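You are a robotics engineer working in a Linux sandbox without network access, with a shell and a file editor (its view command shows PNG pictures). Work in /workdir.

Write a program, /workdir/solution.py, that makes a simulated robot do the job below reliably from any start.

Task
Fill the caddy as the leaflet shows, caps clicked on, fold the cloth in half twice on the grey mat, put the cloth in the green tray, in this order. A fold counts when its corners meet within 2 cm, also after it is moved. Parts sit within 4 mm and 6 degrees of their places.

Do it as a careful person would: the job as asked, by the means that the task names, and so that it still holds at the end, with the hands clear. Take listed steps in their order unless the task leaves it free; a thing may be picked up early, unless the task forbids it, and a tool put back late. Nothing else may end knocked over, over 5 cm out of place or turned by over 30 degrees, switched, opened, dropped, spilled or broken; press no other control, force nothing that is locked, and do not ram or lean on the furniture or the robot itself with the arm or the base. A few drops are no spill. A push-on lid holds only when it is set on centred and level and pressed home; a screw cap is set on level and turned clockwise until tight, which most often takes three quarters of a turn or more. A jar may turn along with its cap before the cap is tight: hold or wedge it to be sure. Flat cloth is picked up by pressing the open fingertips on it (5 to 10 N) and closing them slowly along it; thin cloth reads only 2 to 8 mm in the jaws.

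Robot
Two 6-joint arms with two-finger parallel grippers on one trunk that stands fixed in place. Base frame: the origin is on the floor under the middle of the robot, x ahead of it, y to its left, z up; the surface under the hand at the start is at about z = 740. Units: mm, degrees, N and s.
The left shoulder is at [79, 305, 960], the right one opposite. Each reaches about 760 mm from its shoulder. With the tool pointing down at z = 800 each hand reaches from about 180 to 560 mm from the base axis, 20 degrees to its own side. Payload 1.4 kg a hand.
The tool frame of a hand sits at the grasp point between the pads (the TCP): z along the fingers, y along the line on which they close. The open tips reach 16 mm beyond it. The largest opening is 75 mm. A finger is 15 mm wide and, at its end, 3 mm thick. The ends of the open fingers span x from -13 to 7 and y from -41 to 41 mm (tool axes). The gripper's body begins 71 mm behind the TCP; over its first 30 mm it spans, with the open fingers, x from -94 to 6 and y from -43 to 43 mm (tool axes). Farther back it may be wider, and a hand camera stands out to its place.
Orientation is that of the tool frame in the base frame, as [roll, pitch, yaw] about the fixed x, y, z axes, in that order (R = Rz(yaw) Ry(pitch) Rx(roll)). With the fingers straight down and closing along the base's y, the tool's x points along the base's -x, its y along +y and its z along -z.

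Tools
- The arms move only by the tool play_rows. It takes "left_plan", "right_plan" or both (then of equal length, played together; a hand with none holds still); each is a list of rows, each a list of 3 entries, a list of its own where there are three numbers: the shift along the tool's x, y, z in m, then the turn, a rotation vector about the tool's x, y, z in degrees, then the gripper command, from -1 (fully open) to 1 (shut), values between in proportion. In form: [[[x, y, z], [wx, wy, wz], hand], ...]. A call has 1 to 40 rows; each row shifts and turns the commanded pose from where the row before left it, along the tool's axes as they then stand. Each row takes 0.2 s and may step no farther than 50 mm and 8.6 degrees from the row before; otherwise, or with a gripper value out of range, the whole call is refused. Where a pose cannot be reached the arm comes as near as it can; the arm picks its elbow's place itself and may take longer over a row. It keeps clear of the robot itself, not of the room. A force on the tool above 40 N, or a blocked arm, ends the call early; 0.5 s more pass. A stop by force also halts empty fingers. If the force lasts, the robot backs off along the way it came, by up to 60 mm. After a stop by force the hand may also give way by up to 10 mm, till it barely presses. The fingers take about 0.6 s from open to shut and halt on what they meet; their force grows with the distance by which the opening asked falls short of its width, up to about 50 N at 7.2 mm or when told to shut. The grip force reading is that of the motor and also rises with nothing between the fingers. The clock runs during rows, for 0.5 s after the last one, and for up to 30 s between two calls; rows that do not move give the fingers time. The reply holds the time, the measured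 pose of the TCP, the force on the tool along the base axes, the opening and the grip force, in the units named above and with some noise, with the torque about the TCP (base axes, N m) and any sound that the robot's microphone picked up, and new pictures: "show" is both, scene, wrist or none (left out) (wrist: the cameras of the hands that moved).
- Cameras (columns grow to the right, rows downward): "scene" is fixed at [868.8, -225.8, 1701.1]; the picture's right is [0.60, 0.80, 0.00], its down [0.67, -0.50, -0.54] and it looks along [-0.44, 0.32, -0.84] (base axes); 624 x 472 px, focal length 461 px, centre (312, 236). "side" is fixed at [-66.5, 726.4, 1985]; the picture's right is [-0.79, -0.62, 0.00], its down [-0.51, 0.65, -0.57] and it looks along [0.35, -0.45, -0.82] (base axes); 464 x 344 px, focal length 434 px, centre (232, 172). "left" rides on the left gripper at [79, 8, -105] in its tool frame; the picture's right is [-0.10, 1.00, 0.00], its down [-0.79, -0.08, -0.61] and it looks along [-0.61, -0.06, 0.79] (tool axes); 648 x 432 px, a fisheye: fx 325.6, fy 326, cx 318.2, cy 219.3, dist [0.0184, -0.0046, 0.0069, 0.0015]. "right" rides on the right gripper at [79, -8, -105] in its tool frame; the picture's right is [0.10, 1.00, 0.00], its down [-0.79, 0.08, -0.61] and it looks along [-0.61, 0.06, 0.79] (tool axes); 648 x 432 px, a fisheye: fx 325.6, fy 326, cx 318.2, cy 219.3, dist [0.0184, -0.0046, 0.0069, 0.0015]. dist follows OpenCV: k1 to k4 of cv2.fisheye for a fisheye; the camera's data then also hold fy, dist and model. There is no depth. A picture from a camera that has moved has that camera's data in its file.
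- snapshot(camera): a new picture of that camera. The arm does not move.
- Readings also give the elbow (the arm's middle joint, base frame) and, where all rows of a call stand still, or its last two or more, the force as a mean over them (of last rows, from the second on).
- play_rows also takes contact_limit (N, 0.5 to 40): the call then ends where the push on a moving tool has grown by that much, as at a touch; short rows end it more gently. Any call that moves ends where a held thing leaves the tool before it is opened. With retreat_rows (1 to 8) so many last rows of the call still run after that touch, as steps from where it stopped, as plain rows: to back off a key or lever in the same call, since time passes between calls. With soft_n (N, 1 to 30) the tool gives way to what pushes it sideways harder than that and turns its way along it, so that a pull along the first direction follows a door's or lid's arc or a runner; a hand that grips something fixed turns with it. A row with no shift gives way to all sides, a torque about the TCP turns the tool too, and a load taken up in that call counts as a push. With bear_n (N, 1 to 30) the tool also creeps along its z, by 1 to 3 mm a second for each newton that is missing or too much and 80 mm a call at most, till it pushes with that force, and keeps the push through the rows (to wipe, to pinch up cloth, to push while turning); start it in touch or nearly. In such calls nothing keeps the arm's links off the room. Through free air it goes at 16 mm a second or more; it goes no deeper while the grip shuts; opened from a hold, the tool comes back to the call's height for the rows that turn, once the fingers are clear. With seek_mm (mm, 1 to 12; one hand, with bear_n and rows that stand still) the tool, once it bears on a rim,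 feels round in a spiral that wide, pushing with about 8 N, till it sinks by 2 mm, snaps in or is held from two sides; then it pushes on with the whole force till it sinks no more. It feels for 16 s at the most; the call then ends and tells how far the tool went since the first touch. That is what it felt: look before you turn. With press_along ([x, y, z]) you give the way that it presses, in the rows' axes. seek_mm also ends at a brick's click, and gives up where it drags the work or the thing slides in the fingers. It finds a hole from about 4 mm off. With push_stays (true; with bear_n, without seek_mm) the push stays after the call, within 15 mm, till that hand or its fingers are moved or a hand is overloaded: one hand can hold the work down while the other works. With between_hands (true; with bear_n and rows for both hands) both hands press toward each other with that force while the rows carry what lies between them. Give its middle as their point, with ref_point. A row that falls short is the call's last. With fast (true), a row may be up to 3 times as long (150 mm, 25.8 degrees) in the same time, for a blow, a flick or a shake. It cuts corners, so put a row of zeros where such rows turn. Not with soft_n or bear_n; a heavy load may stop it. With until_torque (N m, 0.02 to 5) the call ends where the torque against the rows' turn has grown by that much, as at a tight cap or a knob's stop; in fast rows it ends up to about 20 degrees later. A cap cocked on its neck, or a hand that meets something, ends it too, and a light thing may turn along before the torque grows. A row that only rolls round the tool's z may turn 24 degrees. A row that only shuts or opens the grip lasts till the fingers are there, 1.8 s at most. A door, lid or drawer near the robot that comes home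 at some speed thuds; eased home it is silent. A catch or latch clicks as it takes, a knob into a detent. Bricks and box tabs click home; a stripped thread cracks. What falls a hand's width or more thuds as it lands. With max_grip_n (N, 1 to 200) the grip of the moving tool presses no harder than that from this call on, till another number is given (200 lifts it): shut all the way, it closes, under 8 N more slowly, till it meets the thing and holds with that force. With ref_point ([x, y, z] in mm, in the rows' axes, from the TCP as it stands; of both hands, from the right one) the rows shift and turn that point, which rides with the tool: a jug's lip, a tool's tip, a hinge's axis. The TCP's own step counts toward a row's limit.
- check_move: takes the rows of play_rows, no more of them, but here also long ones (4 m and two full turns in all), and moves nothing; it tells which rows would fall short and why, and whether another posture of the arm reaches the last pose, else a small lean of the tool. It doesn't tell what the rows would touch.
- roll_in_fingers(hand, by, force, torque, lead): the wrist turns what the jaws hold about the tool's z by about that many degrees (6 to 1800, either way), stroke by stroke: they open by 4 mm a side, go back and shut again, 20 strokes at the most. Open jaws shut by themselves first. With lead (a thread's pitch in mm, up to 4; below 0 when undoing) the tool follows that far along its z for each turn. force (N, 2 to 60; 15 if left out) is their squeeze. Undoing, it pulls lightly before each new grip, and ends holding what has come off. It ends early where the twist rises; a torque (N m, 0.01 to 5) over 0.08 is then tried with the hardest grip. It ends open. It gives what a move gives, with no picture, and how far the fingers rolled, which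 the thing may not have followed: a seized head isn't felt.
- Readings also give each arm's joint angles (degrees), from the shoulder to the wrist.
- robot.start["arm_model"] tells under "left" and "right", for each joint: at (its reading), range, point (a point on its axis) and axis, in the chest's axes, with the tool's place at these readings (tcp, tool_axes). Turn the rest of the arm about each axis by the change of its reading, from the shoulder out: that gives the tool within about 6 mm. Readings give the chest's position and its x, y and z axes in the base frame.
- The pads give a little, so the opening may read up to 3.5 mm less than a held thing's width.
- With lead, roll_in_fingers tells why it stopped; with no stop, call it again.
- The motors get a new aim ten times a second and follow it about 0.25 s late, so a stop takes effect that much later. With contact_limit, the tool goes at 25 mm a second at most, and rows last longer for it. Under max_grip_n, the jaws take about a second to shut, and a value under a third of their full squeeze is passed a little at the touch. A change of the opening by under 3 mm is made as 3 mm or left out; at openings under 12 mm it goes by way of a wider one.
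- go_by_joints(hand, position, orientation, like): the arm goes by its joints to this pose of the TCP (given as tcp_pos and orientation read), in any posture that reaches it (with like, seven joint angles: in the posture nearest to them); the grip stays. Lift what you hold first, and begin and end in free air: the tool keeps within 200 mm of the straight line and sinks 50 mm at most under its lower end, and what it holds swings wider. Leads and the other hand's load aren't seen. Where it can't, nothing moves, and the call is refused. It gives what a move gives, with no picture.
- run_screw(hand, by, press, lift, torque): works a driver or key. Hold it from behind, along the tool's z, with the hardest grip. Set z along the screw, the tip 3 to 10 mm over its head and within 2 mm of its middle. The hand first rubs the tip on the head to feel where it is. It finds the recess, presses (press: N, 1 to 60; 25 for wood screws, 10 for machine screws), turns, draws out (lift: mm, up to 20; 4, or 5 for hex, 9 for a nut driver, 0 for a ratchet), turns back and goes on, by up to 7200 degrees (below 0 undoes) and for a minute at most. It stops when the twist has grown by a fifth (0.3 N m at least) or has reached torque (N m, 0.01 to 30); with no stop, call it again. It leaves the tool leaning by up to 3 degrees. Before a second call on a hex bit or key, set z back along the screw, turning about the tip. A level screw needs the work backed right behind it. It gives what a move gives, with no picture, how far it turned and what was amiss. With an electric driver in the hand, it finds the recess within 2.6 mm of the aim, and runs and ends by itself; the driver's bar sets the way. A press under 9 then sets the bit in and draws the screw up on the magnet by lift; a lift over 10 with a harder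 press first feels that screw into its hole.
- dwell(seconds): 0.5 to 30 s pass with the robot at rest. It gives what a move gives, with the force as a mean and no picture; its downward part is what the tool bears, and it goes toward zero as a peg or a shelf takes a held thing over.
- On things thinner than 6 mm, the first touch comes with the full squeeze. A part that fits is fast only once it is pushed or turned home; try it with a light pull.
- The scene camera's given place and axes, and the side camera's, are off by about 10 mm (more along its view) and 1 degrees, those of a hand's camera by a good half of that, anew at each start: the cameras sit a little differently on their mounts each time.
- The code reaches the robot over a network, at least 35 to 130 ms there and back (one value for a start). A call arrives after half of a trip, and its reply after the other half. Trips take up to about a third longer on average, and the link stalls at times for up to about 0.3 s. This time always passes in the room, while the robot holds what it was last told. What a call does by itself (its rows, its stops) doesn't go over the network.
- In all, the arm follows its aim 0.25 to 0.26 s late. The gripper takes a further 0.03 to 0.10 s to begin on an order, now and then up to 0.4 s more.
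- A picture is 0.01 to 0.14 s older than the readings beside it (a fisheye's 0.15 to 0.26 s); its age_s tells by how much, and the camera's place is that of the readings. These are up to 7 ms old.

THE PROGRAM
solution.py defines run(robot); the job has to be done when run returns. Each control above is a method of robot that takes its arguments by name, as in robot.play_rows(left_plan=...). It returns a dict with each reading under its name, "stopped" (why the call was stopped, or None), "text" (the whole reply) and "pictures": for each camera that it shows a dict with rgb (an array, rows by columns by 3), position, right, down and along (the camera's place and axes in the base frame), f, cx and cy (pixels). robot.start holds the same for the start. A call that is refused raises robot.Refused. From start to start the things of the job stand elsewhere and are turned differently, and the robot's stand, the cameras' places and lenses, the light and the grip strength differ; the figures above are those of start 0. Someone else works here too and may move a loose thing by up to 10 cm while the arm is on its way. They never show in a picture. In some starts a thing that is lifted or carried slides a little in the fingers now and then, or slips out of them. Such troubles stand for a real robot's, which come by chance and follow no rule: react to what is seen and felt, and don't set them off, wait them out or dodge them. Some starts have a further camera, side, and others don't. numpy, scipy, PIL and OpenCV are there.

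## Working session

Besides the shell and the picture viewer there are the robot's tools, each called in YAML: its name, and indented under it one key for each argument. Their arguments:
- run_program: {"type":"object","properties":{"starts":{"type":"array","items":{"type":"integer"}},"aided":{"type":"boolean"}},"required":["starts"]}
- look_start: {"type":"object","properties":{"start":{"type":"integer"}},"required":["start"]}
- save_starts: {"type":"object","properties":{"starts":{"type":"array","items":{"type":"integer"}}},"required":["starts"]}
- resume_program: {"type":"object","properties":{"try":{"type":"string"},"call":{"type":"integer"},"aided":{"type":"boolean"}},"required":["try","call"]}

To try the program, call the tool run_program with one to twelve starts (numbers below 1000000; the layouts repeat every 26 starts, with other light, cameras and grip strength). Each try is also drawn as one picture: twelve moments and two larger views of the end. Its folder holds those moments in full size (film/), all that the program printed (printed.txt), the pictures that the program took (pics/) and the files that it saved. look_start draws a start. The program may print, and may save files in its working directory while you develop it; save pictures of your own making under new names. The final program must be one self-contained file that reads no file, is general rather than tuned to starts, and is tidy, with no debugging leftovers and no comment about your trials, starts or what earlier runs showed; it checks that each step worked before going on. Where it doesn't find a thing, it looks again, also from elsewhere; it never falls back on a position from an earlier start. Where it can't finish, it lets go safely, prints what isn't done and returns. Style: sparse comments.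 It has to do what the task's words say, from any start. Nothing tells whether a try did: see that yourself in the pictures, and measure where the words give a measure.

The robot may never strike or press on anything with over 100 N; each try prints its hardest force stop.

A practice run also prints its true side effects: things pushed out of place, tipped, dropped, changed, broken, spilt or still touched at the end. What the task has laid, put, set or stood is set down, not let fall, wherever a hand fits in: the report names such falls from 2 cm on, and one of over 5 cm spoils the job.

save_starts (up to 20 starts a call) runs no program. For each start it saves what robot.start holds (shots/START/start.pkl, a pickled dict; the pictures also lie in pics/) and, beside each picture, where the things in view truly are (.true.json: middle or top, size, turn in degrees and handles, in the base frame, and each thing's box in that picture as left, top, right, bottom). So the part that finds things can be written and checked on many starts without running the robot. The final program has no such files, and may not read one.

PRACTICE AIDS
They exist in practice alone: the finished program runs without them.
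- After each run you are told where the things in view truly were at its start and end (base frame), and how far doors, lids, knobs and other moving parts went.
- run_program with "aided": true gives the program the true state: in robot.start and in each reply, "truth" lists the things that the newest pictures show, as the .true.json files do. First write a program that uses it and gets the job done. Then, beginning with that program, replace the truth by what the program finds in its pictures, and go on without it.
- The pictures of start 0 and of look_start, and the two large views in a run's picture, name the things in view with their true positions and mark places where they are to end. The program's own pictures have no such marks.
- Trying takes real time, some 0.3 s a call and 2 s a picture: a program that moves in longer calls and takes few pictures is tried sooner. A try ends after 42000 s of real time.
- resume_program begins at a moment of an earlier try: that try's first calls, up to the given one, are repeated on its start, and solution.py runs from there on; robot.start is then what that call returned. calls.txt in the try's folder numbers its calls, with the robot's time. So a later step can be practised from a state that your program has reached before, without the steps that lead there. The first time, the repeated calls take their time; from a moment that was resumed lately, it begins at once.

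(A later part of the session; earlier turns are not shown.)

run_program:
  starts: [3,4]
  aided: true

```text
start 3: the program ran to its end; ended at 373 s after 195 calls; force stops 0; side effects: none; picture: runs/078_start3/film.png
truly, at the start (base frame, mm): marker caddy middle [557.0, 248.0, 763.0], turned -171.0 degrees; black marker middle [373.0, 397.0, 755.0], turned -90.0 degrees; blue marker middle [373.0, 485.0, 755.0], turned -90.0 degrees; red marker middle [373.0, 355.0, 755.0], turned -90.0 degrees; green marker middle [373.0, 441.0, 755.0], turned -90.0 degrees; board eraser middle [669.0, 444.0, 755.0], turned 115.0 degrees; board spray bottle middle [512.0, 400.0, 798.0], turned -144.0 degrees; black marker cap middle [531.0, 483.0, 750.0], turned 92.0 degrees; blue marker cap middle [363.0, 272.0, 750.0], turned -70.0 degrees; red marker cap middle [464.0, 522.0, 750.0], turned -166.0 degrees; green marker cap middle [273.0, 469.0, 750.0], turned 80.0 degrees; cloth middle [473.0, -29.0, 744.0], its own corners [[293.0, 92.0, 743.0], [351.0, -208.0, 743.0], [652.0, -145.0, 743.0], [598.0, 139.0, 743.0]], 99% lying open; grey mat top [484.0, -5.0, 742.0], turned -90.0 degrees; tray top [680.0, -327.0, 744.0], turned -90.0 degrees
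truly, at the end (base frame, mm): marker caddy middle [557.0, 248.0, 763.0], turned -171.0 degrees; black marker middle [373.0, 397.0, 755.0], turned -90.0 degrees; blue marker middle [373.0, 485.0, 755.0], turned -90.0 degrees; red marker middle [373.0, 355.0, 755.0], turned -90.0 degrees; green marker middle [373.0, 441.0, 755.0], turned -90.0 degrees; board eraser middle [669.0, 444.0, 755.0], turned 115.0 degrees; board spray bottle middle [512.0, 400.0, 798.0], turned -144.0 degrees; black marker cap middle [531.0, 483.0, 750.0], turned 92.0 degrees; blue marker cap middle [363.0, 272.0, 750.0], turned -70.0 degrees; red marker cap middle [464.0, 522.0, 750.0], turned -166.0 degrees; green marker cap middle [273.0, 469.0, 750.0], turned 80.0 degrees; cloth middle [456.0, -86.0, 752.0], its own corners [[384.0, -210.0, 759.0], [382.0, -129.0, 743.0], [428.0, -166.0, 743.0], [437.0, 25.0, 758.0]], 34% lying open; grey mat top [484.0, -5.0, 742.0], turned -90.0 degrees; tray top [680.0, -327.0, 744.0], turned -90.0 degrees
calls 195 real 748

start 4: the program ran to its end; ended at 384 s after 188 calls; force stops 0; side effects: none; picture: runs/078_start4/film.png
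truly, at the start (base frame, mm): marker caddy middle [601.0, 348.0, 763.0], turned 131.0 degrees; black marker middle [373.0, 447.0, 755.0], turned -90.0 degrees; blue marker middle [373.0, 535.0, 755.0], turned -90.0 degrees; red marker middle [373.0, 405.0, 755.0], turned -90.0 degrees; green marker middle [373.0, 491.0, 755.0], turned -90.0 degrees; board eraser middle [580.0, 525.0, 755.0], turned 60.0 degrees; board spray bottle middle [388.0, 284.0, 798.0], turned -156.0 degrees; black marker cap middle [320.0, 331.0, 750.0], turned -85.0 degrees; blue marker cap middle [431.0, 357.0, 750.0], turned -128.0 degrees; red marker cap middle [476.0, 251.0, 751.0], turned 85.0 degrees; green marker cap middle [487.0, 554.0, 750.0], turned 136.0 degrees; cloth middle [511.0, 55.0, 744.0], its own corners [[341.0, 189.0, 743.0], [376.0, -115.0, 743.0], [681.0, -74.0, 743.0], [648.0, 213.0, 743.0]], 99% lying open; grey mat top [484.0, 45.0, 742.0], turned -90.0 degrees; tray top [662.0, -274.0, 744.0], turned -88.0 degrees
truly, at the end (base frame, mm): marker caddy middle [601.0, 348.0, 763.0], turned 131.0 degrees; black marker middle [373.0, 447.0, 755.0], turned -90.0 degrees; blue marker middle [373.0, 535.0, 755.0], turned -90.0 degrees; red marker middle [373.0, 405.0, 755.0], turned -90.0 degrees; green marker middle [373.0, 491.0, 755.0], turned -90.0 degrees; board eraser middle [580.0, 525.0, 755.0], turned 60.0 degrees; board spray bottle middle [388.0, 284.0, 798.0], turned -156.0 degrees; black marker cap middle [320.0, 331.0, 750.0], turned -85.0 degrees; blue marker cap middle [431.0, 357.0, 750.0], turned -128.0 degrees; red marker cap middle [476.0, 251.0, 751.0], turned 85.0 degrees; green marker cap middle [487.0, 554.0, 750.0], turned 136.0 degrees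; cloth middle [441.0, -75.0, 753.0], its own corners [[387.0, -171.0, 756.0], [391.0, -141.0, 745.0], [388.0, -160.0, 743.0], [408.0, -139.0, 760.0]], 25% lying open; grey mat top [484.0, 45.0, 742.0], turned -90.0 degrees; tray top [662.0, -274.0, 744.0], turned -88.0 degrees
calls 188 real 758
```

```bash
cd /workdir && ./cs.sh 078; ./cv.sh 7 '078_start*/s_*[dne].png' '078_start*/v_*combed*' '078_start*/v_*stretched*'
```

```text
== runs/078_start3
VARIANT {'steps': ['fold_once', 'fold_again']} sides 4 [301.3 308.3 287.1 307.8] flat 1.0,-1.0 -1.0,3.0 0.0,2.0 0.0,0.0 near 1.3,-0.8 pinch left tilt 1 z 1.0 0.2 -> 0.4 inner slid -8.1 opening 0.0 near 0.4,-0.6 pinch right tilt 0 z -0.7 0.5 -> 0.1 inner slid -11.9 opening 2.8 near 0.8,-0.2 pinch left tilt 1 z 1.3 0.2 -> 0.4 inner slid -4.7 opening 0.3 near 1.5,0.1 pinch left tilt 1 z 1.3 0.1 -> 0.2 inner slid -3.4 opening 0.0 near 1.7,-0.1 pinch left tilt 1 z 1.3 0.4 -> 0.4 inner slid -9.0 opening 1.1 near 1.2,-0.1 pinch left tilt 1 z 0.8 -0.2 -> 0.3 inner slid -10.3 opening 3.1
 span 243 +-1 -> 236
stretched 145 -239, -90, 17| -265, -30, 21| 237 300 top 54 2.8 2.5 
hanging 146 -30, -43,238| -70, 28,246| 231 304 top 318 2.5 2.5 
dragged 148 132, -44,160| 129, 32,169| 231 307 top 194 2.5 2.5  far UNSEEN far UNSEEN far UNSEEN far UNSEEN
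laid 159 -4, -46, 0| -15, 31, 0| 231 308 top 30 2.8 2.5 
opened 161 -5, -47, 0| -24, 29, 0| 233 308 top 30 47.9 47.6 
fold1 163 -21, -35, 5| -35, 34, 0| 239 307 top 32 47.9 47.6 
anchored 173 -21, -35, 5| -37, 29, 0| 244 307 top 32 47.9 0.0 
end -37.0,18.0 pinch left tilt 5 z -0.9 1.2 -> 0.6 inner slid -0.1 opening 2.8
scooped 0.00 184 -13, -30, 0| -39, 30, 0| 249 307 top 33 2.2 0.0 
freed 187 -13, -30, 0| -39, 30, 0| 249 307 top 33 2.2 0.0 
laid 189 -2,-178, 4| -55,-157,-13| -9,-194,-13| SPREAD 195 top 54 2.2 0.0 
opened 191 -26,-172, -5| -55,-155,-14| -9,-192,-14| SPREAD 193 top 44 40.0 0.0 
combed 193 -53,-235, 1| -55,-154,-15| -9,-191,-15| SPREAD 241 top 43 40.0 0.0 
== runs/078_start4
VARIANT {'steps': ['fold_once', 'fold_again']} sides 5 [302.2 302.4 285.6 306.8] flat 1.0,0.0 2.0,4.0 -3.0,1.0 0.0,-2.0 near 0.1,0.3 pinch left tilt 12 z 0.9 0.1 -> 0.1 inner slid -3.6 opening 0.6 near 0.2,-0.0 pinch right tilt 1 z 0.9 0.3 -> 0.4 inner slid -4.7 opening 2.1 near 0.2,2.3 pinch left tilt 12 z 0.7 0.0 -> 0.0 inner slid -9.4 opening 0.8 near 0.8,2.0 pinch left tilt 12 z 1.3 0.5 -> 0.2 inner slid -7.3 opening 0.0 near 1.4,1.8 pinch left tilt 12 z 0.9 0.0 -> 0.1 inner slid -7.3 opening 2.1
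 span 245 +-1 -> 238
stretched 140 -254, -61, 17| -265, -29, 22| 256 289 top 47 2.1 2.1 
hanging 141 -28, -16,257| -43, 34,237| 251 303 top 320 2.1 1.9 
dragged 143 145, -8,167| 120, 44,171| 254 308 top 199 2.1 1.9  far UNSEEN far -1.0,0.0 far UNSEEN far 0.6,-0.5
laid 152 11, -19, 2| 22, 34, 2| 258 308 top 33 2.1 1.9 
opened 154 -7, 5, 0| 14, 29, 2| 289 309 top 33 48.3 48.3 
fold1 156 -8, 6, 1| 7, 20, 2| 297 308 top 27 48.3 48.3 
anchored 165 -8, 6, 1| 6, 25, 10| 292 308 top 27 48.3 0.0 
end -1.9,3.0 pinch left tilt 4 z -0.6 1.3 -> 1.3 inner slid 2.2 opening 2.3
scooped 0.00 176 -1, 0, 18| 6, 25, 10| 265 289 top 29 2.3 0.0 
freed 179 -1, 0, 18| 4, 20, 2| 271 289 top 29 2.3 0.0 
laid 182 -7, 3, 17| -23, -14,-17| -27, -33,-19| SPREAD 55 top 47 2.3 0.0 
opened 184 -15, -19, 23| -16, -3,-13| -19, -22,-15| SPREAD 39 top 45 39.5 0.0 
combed 186 -21, -32, -4| -17, -2,-15| -20, -21,-17| SPREAD 38 top 44 39.5 0.0 
```

View /workdir/tmp/a.png

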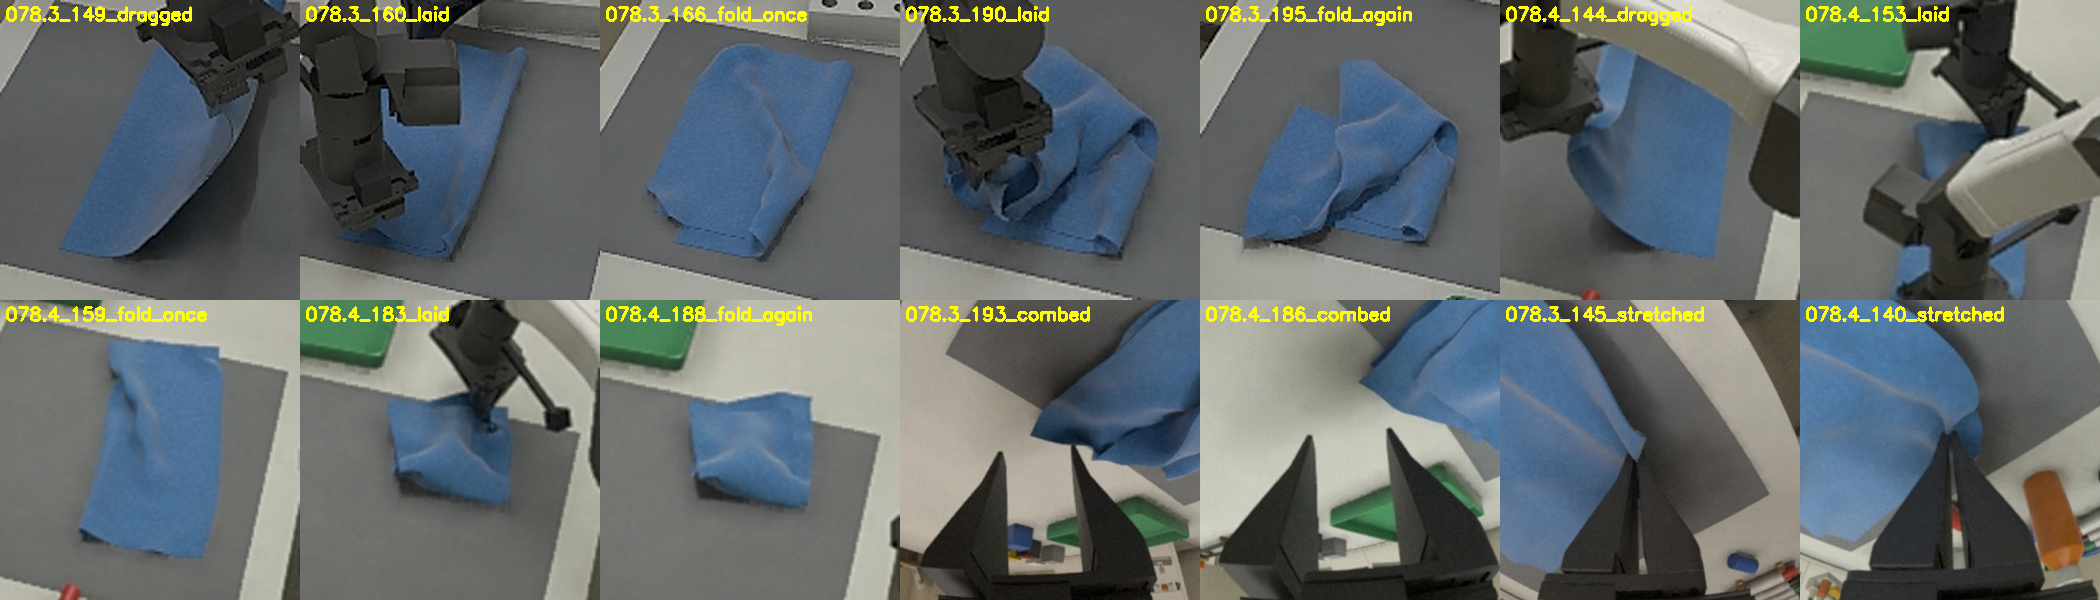

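```bash
cd /workdir
python3 - <<'E'
from ed import *
sub('src/l_pinch.py',"    def smooth(self",'''    def slide(self, arm, tool, shift, force=4.):
        """Presses the shut fingertips on the top layer and draws it along."""
        self.hover(arm, tool, 0)
        self.touch(arm, tool, -force * UP)
        goal = self.tip(arm) + shift
        for _ in range(4):
            miss = level(goal - self.tip(arm), 0)
            if norm(miss) < 1 + norm(shift) / 10:
                break
            with suppress(Slipped):
                self.play({arm: arm.order + np.outer(np.linspace(0, 1, int(norm(miss) / 8) + 2)[1:], self.sideways(arm, miss))})
        log('   slid', shift, 'miss', goal - self.tip(arm))  # dev
        with suppress(Slipped):
            self.relax(arm)
        self.rise(arm)

    def smooth(self''')
block('src/m_cloth.py',"    def pinch_pose(self","    def folder(self",'''    def take_corner(self, arm, corner, ahead, depth):
        """Scoops up a near corner; returns its place and whether it is held. One that lies across the mat's edge is first drawn onto the mat."""
        outward = HAND[arm.side] * np.cross(UP, ahead)
        place = lambda: self.astride(arm, corner - K('inset', INSET) * outward, ahead, -HAND[arm.side], depth, 1, 8, K('out1', 7))
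        for last in (False, False, True):
            self.hover(arm, place(), depth + K('out1', 7))
            view = self.look(arm)
            seen = cloth_corner([view], corner, -ahead, outward, self.ground(corner) + 1)
            self.tell('near ' + arm.side, seen, view)  # dev
            corner = corner if seen is None else seen
            if last or self.ground(corner - INSET * outward - 13 * ahead) == self.ground(corner - INSET * outward + (depth + 3) * ahead):
                return corner, self.scoop(arm, place(), ahead, K('force1', 9), K('gap1', 0))
            shift = (20 - MAT_HALF - self.mat.inv().carry(corner[None])[0, 0]) * ahead
            spot = corner + 55 * ahead - 15 * outward + UP
            self.slide(arm, self.posture(arm, spot, ahead, -HAND[arm.side], pitch=8, width=0, also=[40 * UP, shift])[0], shift, K('fs', 5))
            self.tell('slid')  # dev
            corner = corner + shift

    def take_corners(self, quad):
        """Each hand takes a near corner and they pull the edge between them taut; returns how much cloth is in each grip."""
        left = unit(quad[0] - quad[1])
        ahead, corners, pleats = np.cross(left, UP), dict(zip(self.arms, quad)), {}
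        for attempt in range(5):
            for arm in [arm for arm in self.arms if arm not in pleats]:
                corners[arm], held = self.take_corner(arm, corners[arm], ahead, K('h', SHALLOW) + 3 * attempt)
                if held:
                    pleats[arm] = (arm.grasp - corners[arm]) @ ahead
                else:
                    self.rise(arm)
            if len(pleats) == 2:
                down = {arm: arm.tool() for arm in self.arms}
                spare = max(SIDE - 2 * K('inset', INSET) + K('pull', 20) - (self.left.grasp - self.right.grasp) @ left, 0)
                with suppress(Slipped):
                    self.carry({arm: [down[arm].shifted(30 * UP + 10 * ahead + HAND[arm.side] * left * shift) for shift in (0, spare / 2)] for arm in self.arms}, free=False)
                log('   pleats', np.array(list(pleats.values())), 'span %.0f +%.0f -> %.0f' % ((self.left.grasp - self.right.grasp) @ left, spare, (self.tip(self.left) - self.tip(self.right)) @ left))  # dev
                self.tell('stretched', None, self.look(self.left))  # dev
                pleats = {arm: pleat for arm, pleat in pleats.items() if arm.opening > HELD}
                if len(pleats) == 2:
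                    return pleats
                self.carry({arm: [down[arm].shifted((3 if arm in pleats else 30) * UP)] for arm in self.arms})
        raise Stuck('a corner of the cloth could not be picked up')

    def fold_once(self):
        """Both hands lift the cloth by two corners, trail its lower edge on the near part of the mat and lay the corners on that edge."""
        quad = self.quad(self.mat.p, MAT + 2)
        self.tell('flat', quad)  # dev
        pleats = self.take_corners(quad)
        span = norm(self.tip(self.left) - self.tip(self.right)) + K('taut', 4)
        ahead, left = self.mat.R[:, 0], self.mat.R[:, 1]
        middle = self.on_mat(max(345 - self.mat.p[0], -165), np.clip(-self.mat.p[1] / 2, -22, 22))
        spots = lambda back, up: {arm: middle + HAND[arm.side] * left * span / 2 + (back + pleats[arm]) * ahead + up * UP for arm in self.arms}
        poses = lambda *vias: {arm: [self.posture(arm, spots(*via)[arm], ahead, -HAND[arm.side], pitch=8)[0] for via in vias] for arm in self.arms}
        self.carry(poses((20, 150), (-20, 260), (-60, 315)), free=False)
        self.tell('hanging'); self.shot('hanging')  # dev
        self.carry(poses((-28, 272), (22, 250), (82, 220), (K('drag', 150), 185)), free=False)
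        self.tell('dragged'); self.shot('dragged')  # dev
        corners = {arm: middle + HAND[arm.side] * left * SIDE / 2 for arm in self.arms}
        for back, up, radius in ((120, 130, 70), (60, 62, 0), (K('short', 0), 8, 25)):
            for arm in self.arms * (radius > 0):
                view = self.look(arm)
                seen = cloth_corner([view], corners[arm], -ahead, HAND[arm.side] * left, MAT + 1, radius)
                self.tell('far ' + arm.side, seen, view)  # dev
                corners[arm] = corners[arm] if seen is None else seen
            left = unit(corners[self.left] - corners[self.right])
            ahead, middle = np.cross(left, UP), sum(corners.values()) / 2 - HAND[self.folder().side] * K('stagger', 0) * left
            self.carry(poses((back, up)), free=False)
        span -= K('taut', 4)
        for arm in self.arms:
            self.settle(arm, spots(back, up)[arm], TIP, 1.5, 2)
        self.tell('laid'); self.shot('laid')  # dev
        self.carry(poses((back - 18, up)), 6, 36)
        self.tell('opened')  # dev
        self.carry(poses((back - K('comb1', 50), up + 1), (back - K('comb1', 50), 55)), 10)
        self.ends = corners
        self.tell('fold1', None, self.look(self.left))  # dev

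''')
s=open('cv.sh').read()
s=s.replace("k=1+st[1:,4].argmax() if n>1 else 0;","k=1+st[1:,4].argmax() if n>1 else 0;")
E
cat > tmp/variants <<'E'
[dict(steps=['fold_once'])]
E
python3 build.py dbg cdbg cgo
```

```text
(no output)
```

run_program:
  starts: [3,0,23,7]
  aided: true

```text
start 3: the program ran to its end; ended at 307 s after 161 calls; force stops 0; side effects: none; picture: runs/079_start3/film.png
truly, at the start (base frame, mm): marker caddy middle [557.0, 248.0, 763.0], turned -171.0 degrees; black marker middle [373.0, 397.0, 755.0], turned -90.0 degrees; blue marker middle [373.0, 485.0, 755.0], turned -90.0 degrees; red marker middle [373.0, 355.0, 755.0], turned -90.0 degrees; green marker middle [373.0, 441.0, 755.0], turned -90.0 degrees; board eraser middle [669.0, 444.0, 755.0], turned 115.0 degrees; board spray bottle middle [512.0, 400.0, 798.0], turned -144.0 degrees; black marker cap middle [531.0, 483.0, 750.0], turned 92.0 degrees; blue marker cap middle [363.0, 272.0, 750.0], turned -70.0 degrees; red marker cap middle [464.0, 522.0, 750.0], turned -166.0 degrees; green marker cap middle [273.0, 469.0, 750.0], turned 80.0 degrees; cloth middle [473.0, -29.0, 744.0], its own corners [[293.0, 92.0, 743.0], [351.0, -208.0, 743.0], [652.0, -145.0, 743.0], [598.0, 139.0, 743.0]], 99% lying open; grey mat top [484.0, -5.0, 742.0], turned -90.0 degrees; tray top [680.0, -327.0, 744.0], turned -90.0 degrees
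truly, at the end (base frame, mm): marker caddy middle [557.0, 248.0, 763.0], turned -171.0 degrees; black marker middle [373.0, 397.0, 755.0], turned -90.0 degrees; blue marker middle [373.0, 485.0, 755.0], turned -90.0 degrees; red marker middle [373.0, 355.0, 755.0], turned -90.0 degrees; green marker middle [373.0, 441.0, 755.0], turned -90.0 degrees; board eraser middle [669.0, 444.0, 755.0], turned 115.0 degrees; board spray bottle middle [512.0, 400.0, 798.0], turned -144.0 degrees; black marker cap middle [531.0, 483.0, 750.0], turned 92.0 degrees; blue marker cap middle [363.0, 272.0, 750.0], turned -70.0 degrees; red marker cap middle [464.0, 522.0, 750.0], turned -166.0 degrees; green marker cap middle [273.0, 469.0, 750.0], turned 80.0 degrees; cloth middle [458.0, -20.0, 744.0], its own corners [[387.0, 120.0, 752.0], [403.0, -154.0, 744.0], [386.0, -173.0, 743.0], [385.0, 135.0, 743.0]], 51% lying open; grey mat top [484.0, -5.0, 742.0], turned -90.0 degrees; tray top [680.0, -327.0, 744.0], turned -90.0 degrees
calls 161 real 586

start 0: the program ran to its end; ended at 323 s after 173 calls; force stops 0; side effects: none; picture: runs/079_start0/film.png
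truly, at the start (base frame, mm): marker caddy middle [598.0, 318.0, 764.0], turned 62.0 degrees; black marker middle [373.0, 447.0, 755.0], turned -90.0 degrees; blue marker middle [373.0, 535.0, 755.0], turned -90.0 degrees; red marker middle [373.0, 405.0, 755.0], turned -90.0 degrees; green marker middle [373.0, 491.0, 755.0], turned -90.0 degrees; board eraser middle [590.0, 507.0, 755.0], turned 161.0 degrees; board spray bottle middle [312.0, 299.0, 798.0], turned 27.0 degrees; black marker cap middle [473.0, 379.0, 750.0], turned 96.0 degrees; blue marker cap middle [448.0, 322.0, 750.0], turned 25.0 degrees; red marker cap middle [458.0, 271.0, 750.0], turned -10.0 degrees; green marker cap middle [359.0, 366.0, 750.0], turned -173.0 degrees; cloth middle [445.0, 37.0, 744.0], its own corners [[273.0, 169.0, 741.0], [312.0, -134.0, 743.0], [617.0, -90.0, 743.0], [580.0, 196.0, 743.0]], 99% lying open; grey mat top [484.0, 45.0, 742.0], turned -90.0 degrees; tray top [589.0, -276.0, 744.0], turned -92.0 degrees
truly, at the end (base frame, mm): marker caddy middle [598.0, 318.0, 764.0], turned 62.0 degrees; black marker middle [373.0, 447.0, 755.0], turned -90.0 degrees; blue marker middle [373.0, 535.0, 755.0], turned -90.0 degrees; red marker middle [373.0, 405.0, 755.0], turned -90.0 degrees; green marker middle [373.0, 491.0, 755.0], turned -90.0 degrees; board eraser middle [590.0, 507.0, 755.0], turned 161.0 degrees; board spray bottle middle [312.0, 299.0, 798.0], turned 27.0 degrees; black marker cap middle [473.0, 379.0, 750.0], turned 96.0 degrees; blue marker cap middle [448.0, 322.0, 750.0], turned 25.0 degrees; red marker cap middle [458.0, 271.0, 750.0], turned -10.0 degrees; green marker cap middle [359.0, 366.0, 750.0], turned -173.0 degrees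; cloth middle [427.0, 45.0, 746.0], its own corners [[381.0, 201.0, 750.0], [351.0, -84.0, 746.0], [346.0, -101.0, 743.0], [382.0, 204.0, 743.0]], 49% lying open; grey mat top [484.0, 45.0, 742.0], turned -90.0 degrees; tray top [589.0, -276.0, 744.0], turned -92.0 degrees
calls 173 real 696

start 23: the program ran to its end; ended at 293 s after 164 calls; force stops 1, the hardest at 41 N; side effects: wb cloth is still touched; picture: runs/079_start23/film.png
truly, at the start (base frame, mm): marker caddy middle [540.0, 184.0, 763.0], turned -91.0 degrees; black marker middle [373.0, 297.0, 755.0], turned -90.0 degrees; blue marker middle [373.0, 385.0, 755.0], turned -90.0 degrees; red marker middle [373.0, 255.0, 755.0], turned -90.0 degrees; green marker middle [373.0, 341.0, 755.0], turned -90.0 degrees; board eraser middle [633.0, 368.0, 755.0], turned -149.0 degrees; board spray bottle middle [518.0, 320.0, 798.0], turned -155.0 degrees; black marker cap middle [306.0, 106.0, 750.0], turned 169.0 degrees; blue marker cap middle [408.0, 153.0, 750.0], turned 133.0 degrees; red marker cap middle [688.0, 108.0, 750.0], turned 177.0 degrees; green marker cap middle [425.0, 99.0, 750.0], turned -174.0 degrees; cloth middle [439.0, -120.0, 744.0], its own corners [[269.0, 13.0, 741.0], [304.0, -290.0, 743.0], [609.0, -248.0, 743.0], [576.0, 38.0, 743.0]], 99% lying open; grey mat top [484.0, -105.0, 742.0], turned -90.0 degrees; tray top [595.0, -416.0, 744.0], turned -98.0 degrees
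truly, at the end (base frame, mm): marker caddy middle [540.0, 184.0, 763.0], turned -91.0 degrees; black marker middle [373.0, 297.0, 755.0], turned -90.0 degrees; blue marker middle [373.0, 385.0, 755.0], turned -90.0 degrees; red marker middle [373.0, 255.0, 755.0], turned -90.0 degrees; green marker middle [373.0, 341.0, 755.0], turned -90.0 degrees; board eraser middle [633.0, 368.0, 755.0], turned -149.0 degrees; board spray bottle middle [518.0, 320.0, 798.0], turned -155.0 degrees; black marker cap middle [306.0, 106.0, 750.0], turned 169.0 degrees; blue marker cap middle [408.0, 153.0, 750.0], turned 133.0 degrees; red marker cap middle [688.0, 108.0, 750.0], turned 177.0 degrees; green marker cap middle [425.0, 99.0, 750.0], turned -174.0 degrees; cloth middle [443.0, -117.0, 745.0], its own corners [[328.0, 22.0, 758.0], [302.0, -268.0, 745.0], [600.0, -257.0, 743.0], [576.0, 38.0, 743.0]], 92% lying open; grey mat top [484.0, -105.0, 742.0], turned -90.0 degrees; tray top [595.0, -416.0, 744.0], turned -98.0 degrees; green tray middle [595.0, -416.0, 755.0], turned -98.0 degrees; blue charging module middle [559.0, -590.0, 762.0], turned -87.0 degrees
in play
    raise (Slipped if 'held thing' in reply['text'] else Halted)(reply['stopped'] or 'a pose was out of reach')
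<run_path>.Halted: stopped in row 5 (right hand): the force on the tool passed its limit at 41 N (the readings are from after the stop); the commanded pose is now the measured one

calls 164 real 526

start 7: the program ran to its end; ended at 0 s after 0 calls; force stops 0; side effects: none; picture: runs/079_start7/film.png
truly, at the start (base frame, mm): marker caddy middle [600.0, 240.0, 763.0], turned -34.0 degrees; black marker middle [373.0, 347.0, 755.0], turned -90.0 degrees; blue marker middle [373.0, 435.0, 755.0], turned -90.0 degrees; red marker middle [373.0, 305.0, 755.0], turned -90.0 degrees; green marker middle [373.0, 391.0, 755.0], turned -90.0 degrees; board eraser middle [492.0, 425.0, 755.0], turned 103.0 degrees; board spray bottle middle [419.0, 254.0, 798.0], turned -165.0 degrees; black marker cap middle [304.0, 213.0, 750.0], turned -160.0 degrees; blue marker cap middle [267.0, 444.0, 750.0], turned -97.0 degrees; red marker cap middle [596.0, 382.0, 750.0], turned 16.0 degrees; green marker cap middle [416.0, 181.0, 750.0], turned -50.0 degrees; cloth middle [500.0, -75.0, 744.0], its own corners [[331.0, 61.0, 743.0], [363.0, -243.0, 743.0], [669.0, -206.0, 743.0], [639.0, 81.0, 743.0]], 99% lying open; grey mat top [484.0, -55.0, 742.0], turned -90.0 degrees; tray top [533.0, -362.0, 744.0], turned -83.0 degrees
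truly, at the end (base frame, mm): marker caddy middle [600.0, 240.0, 763.0], turned -34.0 degrees; black marker middle [373.0, 347.0, 755.0], turned -90.0 degrees; blue marker middle [373.0, 435.0, 755.0], turned -90.0 degrees; red marker middle [373.0, 305.0, 755.0], turned -90.0 degrees; green marker middle [373.0, 391.0, 755.0], turned -90.0 degrees; board eraser middle [492.0, 425.0, 755.0], turned 103.0 degrees; board spray bottle middle [419.0, 254.0, 798.0], turned -165.0 degrees; black marker cap middle [304.0, 213.0, 750.0], turned -160.0 degrees; blue marker cap middle [267.0, 444.0, 750.0], turned -97.0 degrees; red marker cap middle [596.0, 382.0, 750.0], turned 16.0 degrees; green marker cap middle [416.0, 181.0, 750.0], turned -50.0 degrees; cloth middle [500.0, -75.0, 744.0], its own corners [[331.0, 61.0, 743.0], [363.0, -243.0, 743.0], [669.0, -206.0, 743.0], [639.0, 81.0, 743.0]], 99% lying open; grey mat top [484.0, -55.0, 742.0], turned -90.0 degrees; tray top [533.0, -362.0, 744.0], turned -83.0 degrees
).read()); f = '/workdir/tmp/variant'; k = int(open(f).read()); open(f, 'w').write(str(k + 1)); _K.update(V[k % len(V)]); log('VARIANT', _K)
                                                                                    ~~~^^^^^^^^^^^^^^^^
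ValueError: invalid literal for int() with base 10: ''

calls 0 real 0
```

```bash
cd /workdir && ls && wc -l src/*.py && cat cs.sh cv.sh && ./cs.sh 079 | head -120
```

```text
build.py
cal5.py
camlib.py
cm.sh
cs.sh
ctl.py
ctl2.py
ctl3.py
cv.sh
dev
ed.py
exp1.py
exp2.py
exp3.py
fit1.py
fit2.py
layouts.py
lib.py
mock.py
mont.py
off.py
ortho.py
pics
runs
sfm.py
shots
show.py
sm.sh
solution.py
src
start0
t1.py
t10.py
t11.py
t12.py
t13.py
t14.py
t15.py
t16.py
t17.py
t2.py
t20.py
t21.py
t22.py
t23.py
t24.py
t25.py
t26.py
t27.py
t28.py
t3.py
t30.py
t31.py
t32.py
t33.py
t4.py
t5.py
t6.py
t7.py
t8.py
t9.py
tmp
tp.py
tp2.py
tp3.py
tp4.py
tp5.py
tp6.py
tr.py
   116 src/a_kin.py
   109 src/b_shapes.py
   130 src/c_arm.py
   178 src/d_view.py
   155 src/e_calib.py
   239 src/f_things.py
   142 src/g_motion.py
   105 src/h_survey.py
   192 src/i_plan.py
   291 src/j_hands.py
   150 src/k_caddy.py
   148 src/l_pinch.py
   158 src/m_cloth.py
  2113 total
#!/bin/bash
# cs.sh RUN [pattern] : compact cloth log
for d in runs/$1_start*; do echo "== $d"; grep -av "^check\|^restored\|^  File\|^    [a-z~^]\|^Trace\|^   *[~^]" $d/out.txt | grep -a "${2:-.}" | cut -c1-150 | sed 's/np.float64//g; s/ c3 [^|]*|//; s/  */ /g' | awk '{ if ($1=="far"||$1=="near"||$1=="end"||$1=="flat") {i=index($0,"err"); print $1,(i?substr($0,i+4):"UNSEEN")} else print }' | tr '\n' '~' | sed 's/~far/ far/g; s/~ pinch/ pinch/g; s/~ sides/ sides/g; s/~ pleats/ pleats/; s/~near/ near/g; s/~flat/ flat/' | tr '~' '\n'; done
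#!/bin/bash
# cv.sh cols globs... : montage of scene crops (round the cloth) and wrist pictures
python3 - "$@" <<'PY'
import glob,cv2,sys,numpy as np
from mont import mont
F=[f for g in sys.argv[2:] for f in sorted(glob.glob('runs/'+g),key=lambda f:(f.split('/')[1],f.split('/')[-1][2:]))];ims=[]
for f in F:
    im=cv2.imread(f)
    if '/s_' in f:
        b,g,r=np.moveaxis(im.astype(float),-1,0);n,_,st,c=cv2.connectedComponentsWithStats(np.uint8((b>1.5*r)&(b>1.1*g)&(b>40)));k=1+st[1:,4].argmax() if n>1 else 0;w=int(max(st[k,2],st[k,3],90)*.7)
        x,y=int(st[k,0]+st[k,2]/2),int(st[k,1]+st[k,3]/2);im=cv2.resize(cv2.copyMakeBorder(im,w,w,w,w,0)[y:y+2*w,x:x+2*w],(300,300),interpolation=cv2.INTER_CUBIC)
    else: im=cv2.resize(im[0:400,124:524],(300,300))
    ims.append(np.uint8(255*(im/255.)**.8))
mont(ims,int(sys.argv[1]),'tmp/a.png',1,[f[5:8]+'.'+f.split('/')[1].split('start')[1]+f.split('/')[-1][1:-4] for f in F])
PY
== runs/079_start0
VARIANT {'steps': ['fold_once']} sides 4 [302.2 309.4 286.5 305.5] flat 3.0,-2.0 0.0,1.0 1.0,3.0 0.0,1.0 near 0.6,-1.5
 slid [40.1 4.8 -0. ] miss [-3.6 -4.7 0.3]
slid 100 -269, -11, 0| -308, -34, 0| 309 288 top 23 0.0 75.0  near -2.8,-2.3 pinch left tilt 6 z 0.5 1.1 -> 0.9 inner slid -0.8 opening 2.3 near -1.4,-4.0
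 slid [ 9.4 1.1 -0. ] miss [6.3 1.9 0.3]
slid 125 -245, -11, 15| -309, -16, 0| 294 289 top 21 2.3 0.0  near -2.3,-4.1
 slid [10.3 1.2 -0. ] miss [7.5 1.1 0.1]
slid 142 -245, -11, 15| -309, -16, 0| 294 289 top 21 2.3 0.0  near -2.2,-4.1 pinch right tilt 8 z 0.4 1.4 -> 1.1 inner slid -8.2 opening 3.4 pleats [27.4 16.5] span 259 +37 -> 263
stretched 153 -234, -5, 44| -268, 2, 38| 285 293 top 48 2.3 0.8 
hanging 154 -40, -12,269| -7, -16,296| 283 285 top 332 2.3 0.8 
dragged 156 149, -32,196| 180, -9,186| 282 307 top 202 2.3 0.8  far -4.2,1.0 far -5.0,-4.0 far -2.9,1.5 far -2.0,-1.6
laid 166 25, -10, 19| 20, 16, 10| 282 307 top 24 2.3 0.8 
opened 168 6, -2, 7| 6, 16, 5| 289 307 top 24 35.5 35.5 
fold1 170 -1, -3, 7| 5, 17, 3| 287 307 top 23 35.5 35.5 
== runs/079_start23
VARIANT {'steps': ['fold_once']} sides 4 [304.1 304.9 286. 304.9] flat 1.0,0.0 2.0,1.0 -1.0,1.0 -2.0,-1.0 near -0.4,-0.2
 slid [45.1 5.4 -0. ] miss [ 1.3 -3.9 0. ]
slid 102 -272, -9, 0| -308, -31, 0| 309 289 top 20 0.0 74.9  near -3.8,-0.5
 slid [13.7 1.6 -0. ] miss [ 3. -1.1 -0. ]
slid 117 -267, -8, 0| -308, -29, 0| 308 289 top 20 0.0 74.9  near -4.1,-0.5 pinch left tilt 9 z -0.8 0.5 -> 0.6 inner slid -5.6 opening 1.9 near 0.6,-1.1
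 slid [14.3 1.7 -0. ] miss [11.7 1.7 0.1]
slid 142 -248, -16, 15| -309, -21, 0| 295 290 top 21 1.9 0.0  near 0.5,-1.5
 slid [14.4 1.7 -0. ] miss [12. 1.7 -0. ]
slid 156 -248, -16, 15| -309, -21, 0| 295 290 top 21 1.9 0.0  near 0.5,-1.9
<run_path>.Halted: stopped in row 5 (right hand): the force on the tool passed its limit at 41 N (the readings are from after the stop); the commanded
== runs/079_start3
VARIANT {'steps': ['fold_once']} sides 4 [303.6 306.3 289.1 307.8] flat 1.0,-1.0 1.0,1.0 0.0,0.0 0.0,0.0 near 0.7,-1.6
 slid [19.9 3.9 -0. ] miss [ 2.8 -2.2 0.1]
slid 101 -293, -40, 0| -302, -62, 0| 309 289 top 16 0.0 75.0  near -0.5,-2.0 pinch left tilt 8 z -0.7 0.6 -> 0.6 inner slid -6.6 opening 0.0 near -0.4,-0.0 pinch right tilt 9 z -0.0 0.7 -> 0.3 inner slid 0.4 opening 6.4 near -1.1,-1.8 pinch left tilt 9 z -0.4 0.4 -> 0.5 inner slid -3.3 opening 2.8 pleats [25.4 25.8] span 267 +29 -> 279
stretched 139 -247, -22, 39| -251, -20, 24| 307 309 top 41 2.2 6.4 
hanging 140 -13, 11,283| -28, 15,272| 303 307 top 323 2.2 6.4 
dragged 142 171, 10,187| 166, 17,176| 301 308 top 192 2.2 6.4  far -2.0,1.0 far 0.0,-1.0 far -0.3,-0.0 far -1.0,-1.3
laid 154 25, -1, 15| 27, 13, 1| 294 308 top 22 2.2 1.7 
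opened 156 3, -14, 9| 17, 18, 1| 277 308 top 19 36.1 35.8 
fold1 158 2, -15, 9| 17, 19, 1| 275 308 top 19 36.1 35.8 
== runs/079_start7
 V = eval(open('/workdir/tmp/variants').read()); f = '/workdir/tmp/variant'; k = int(open(f).read()); open(f, 'w').write(str(k + 1)); _K.update(V[k
ValueError: invalid literal for int() with base 10: ''
```

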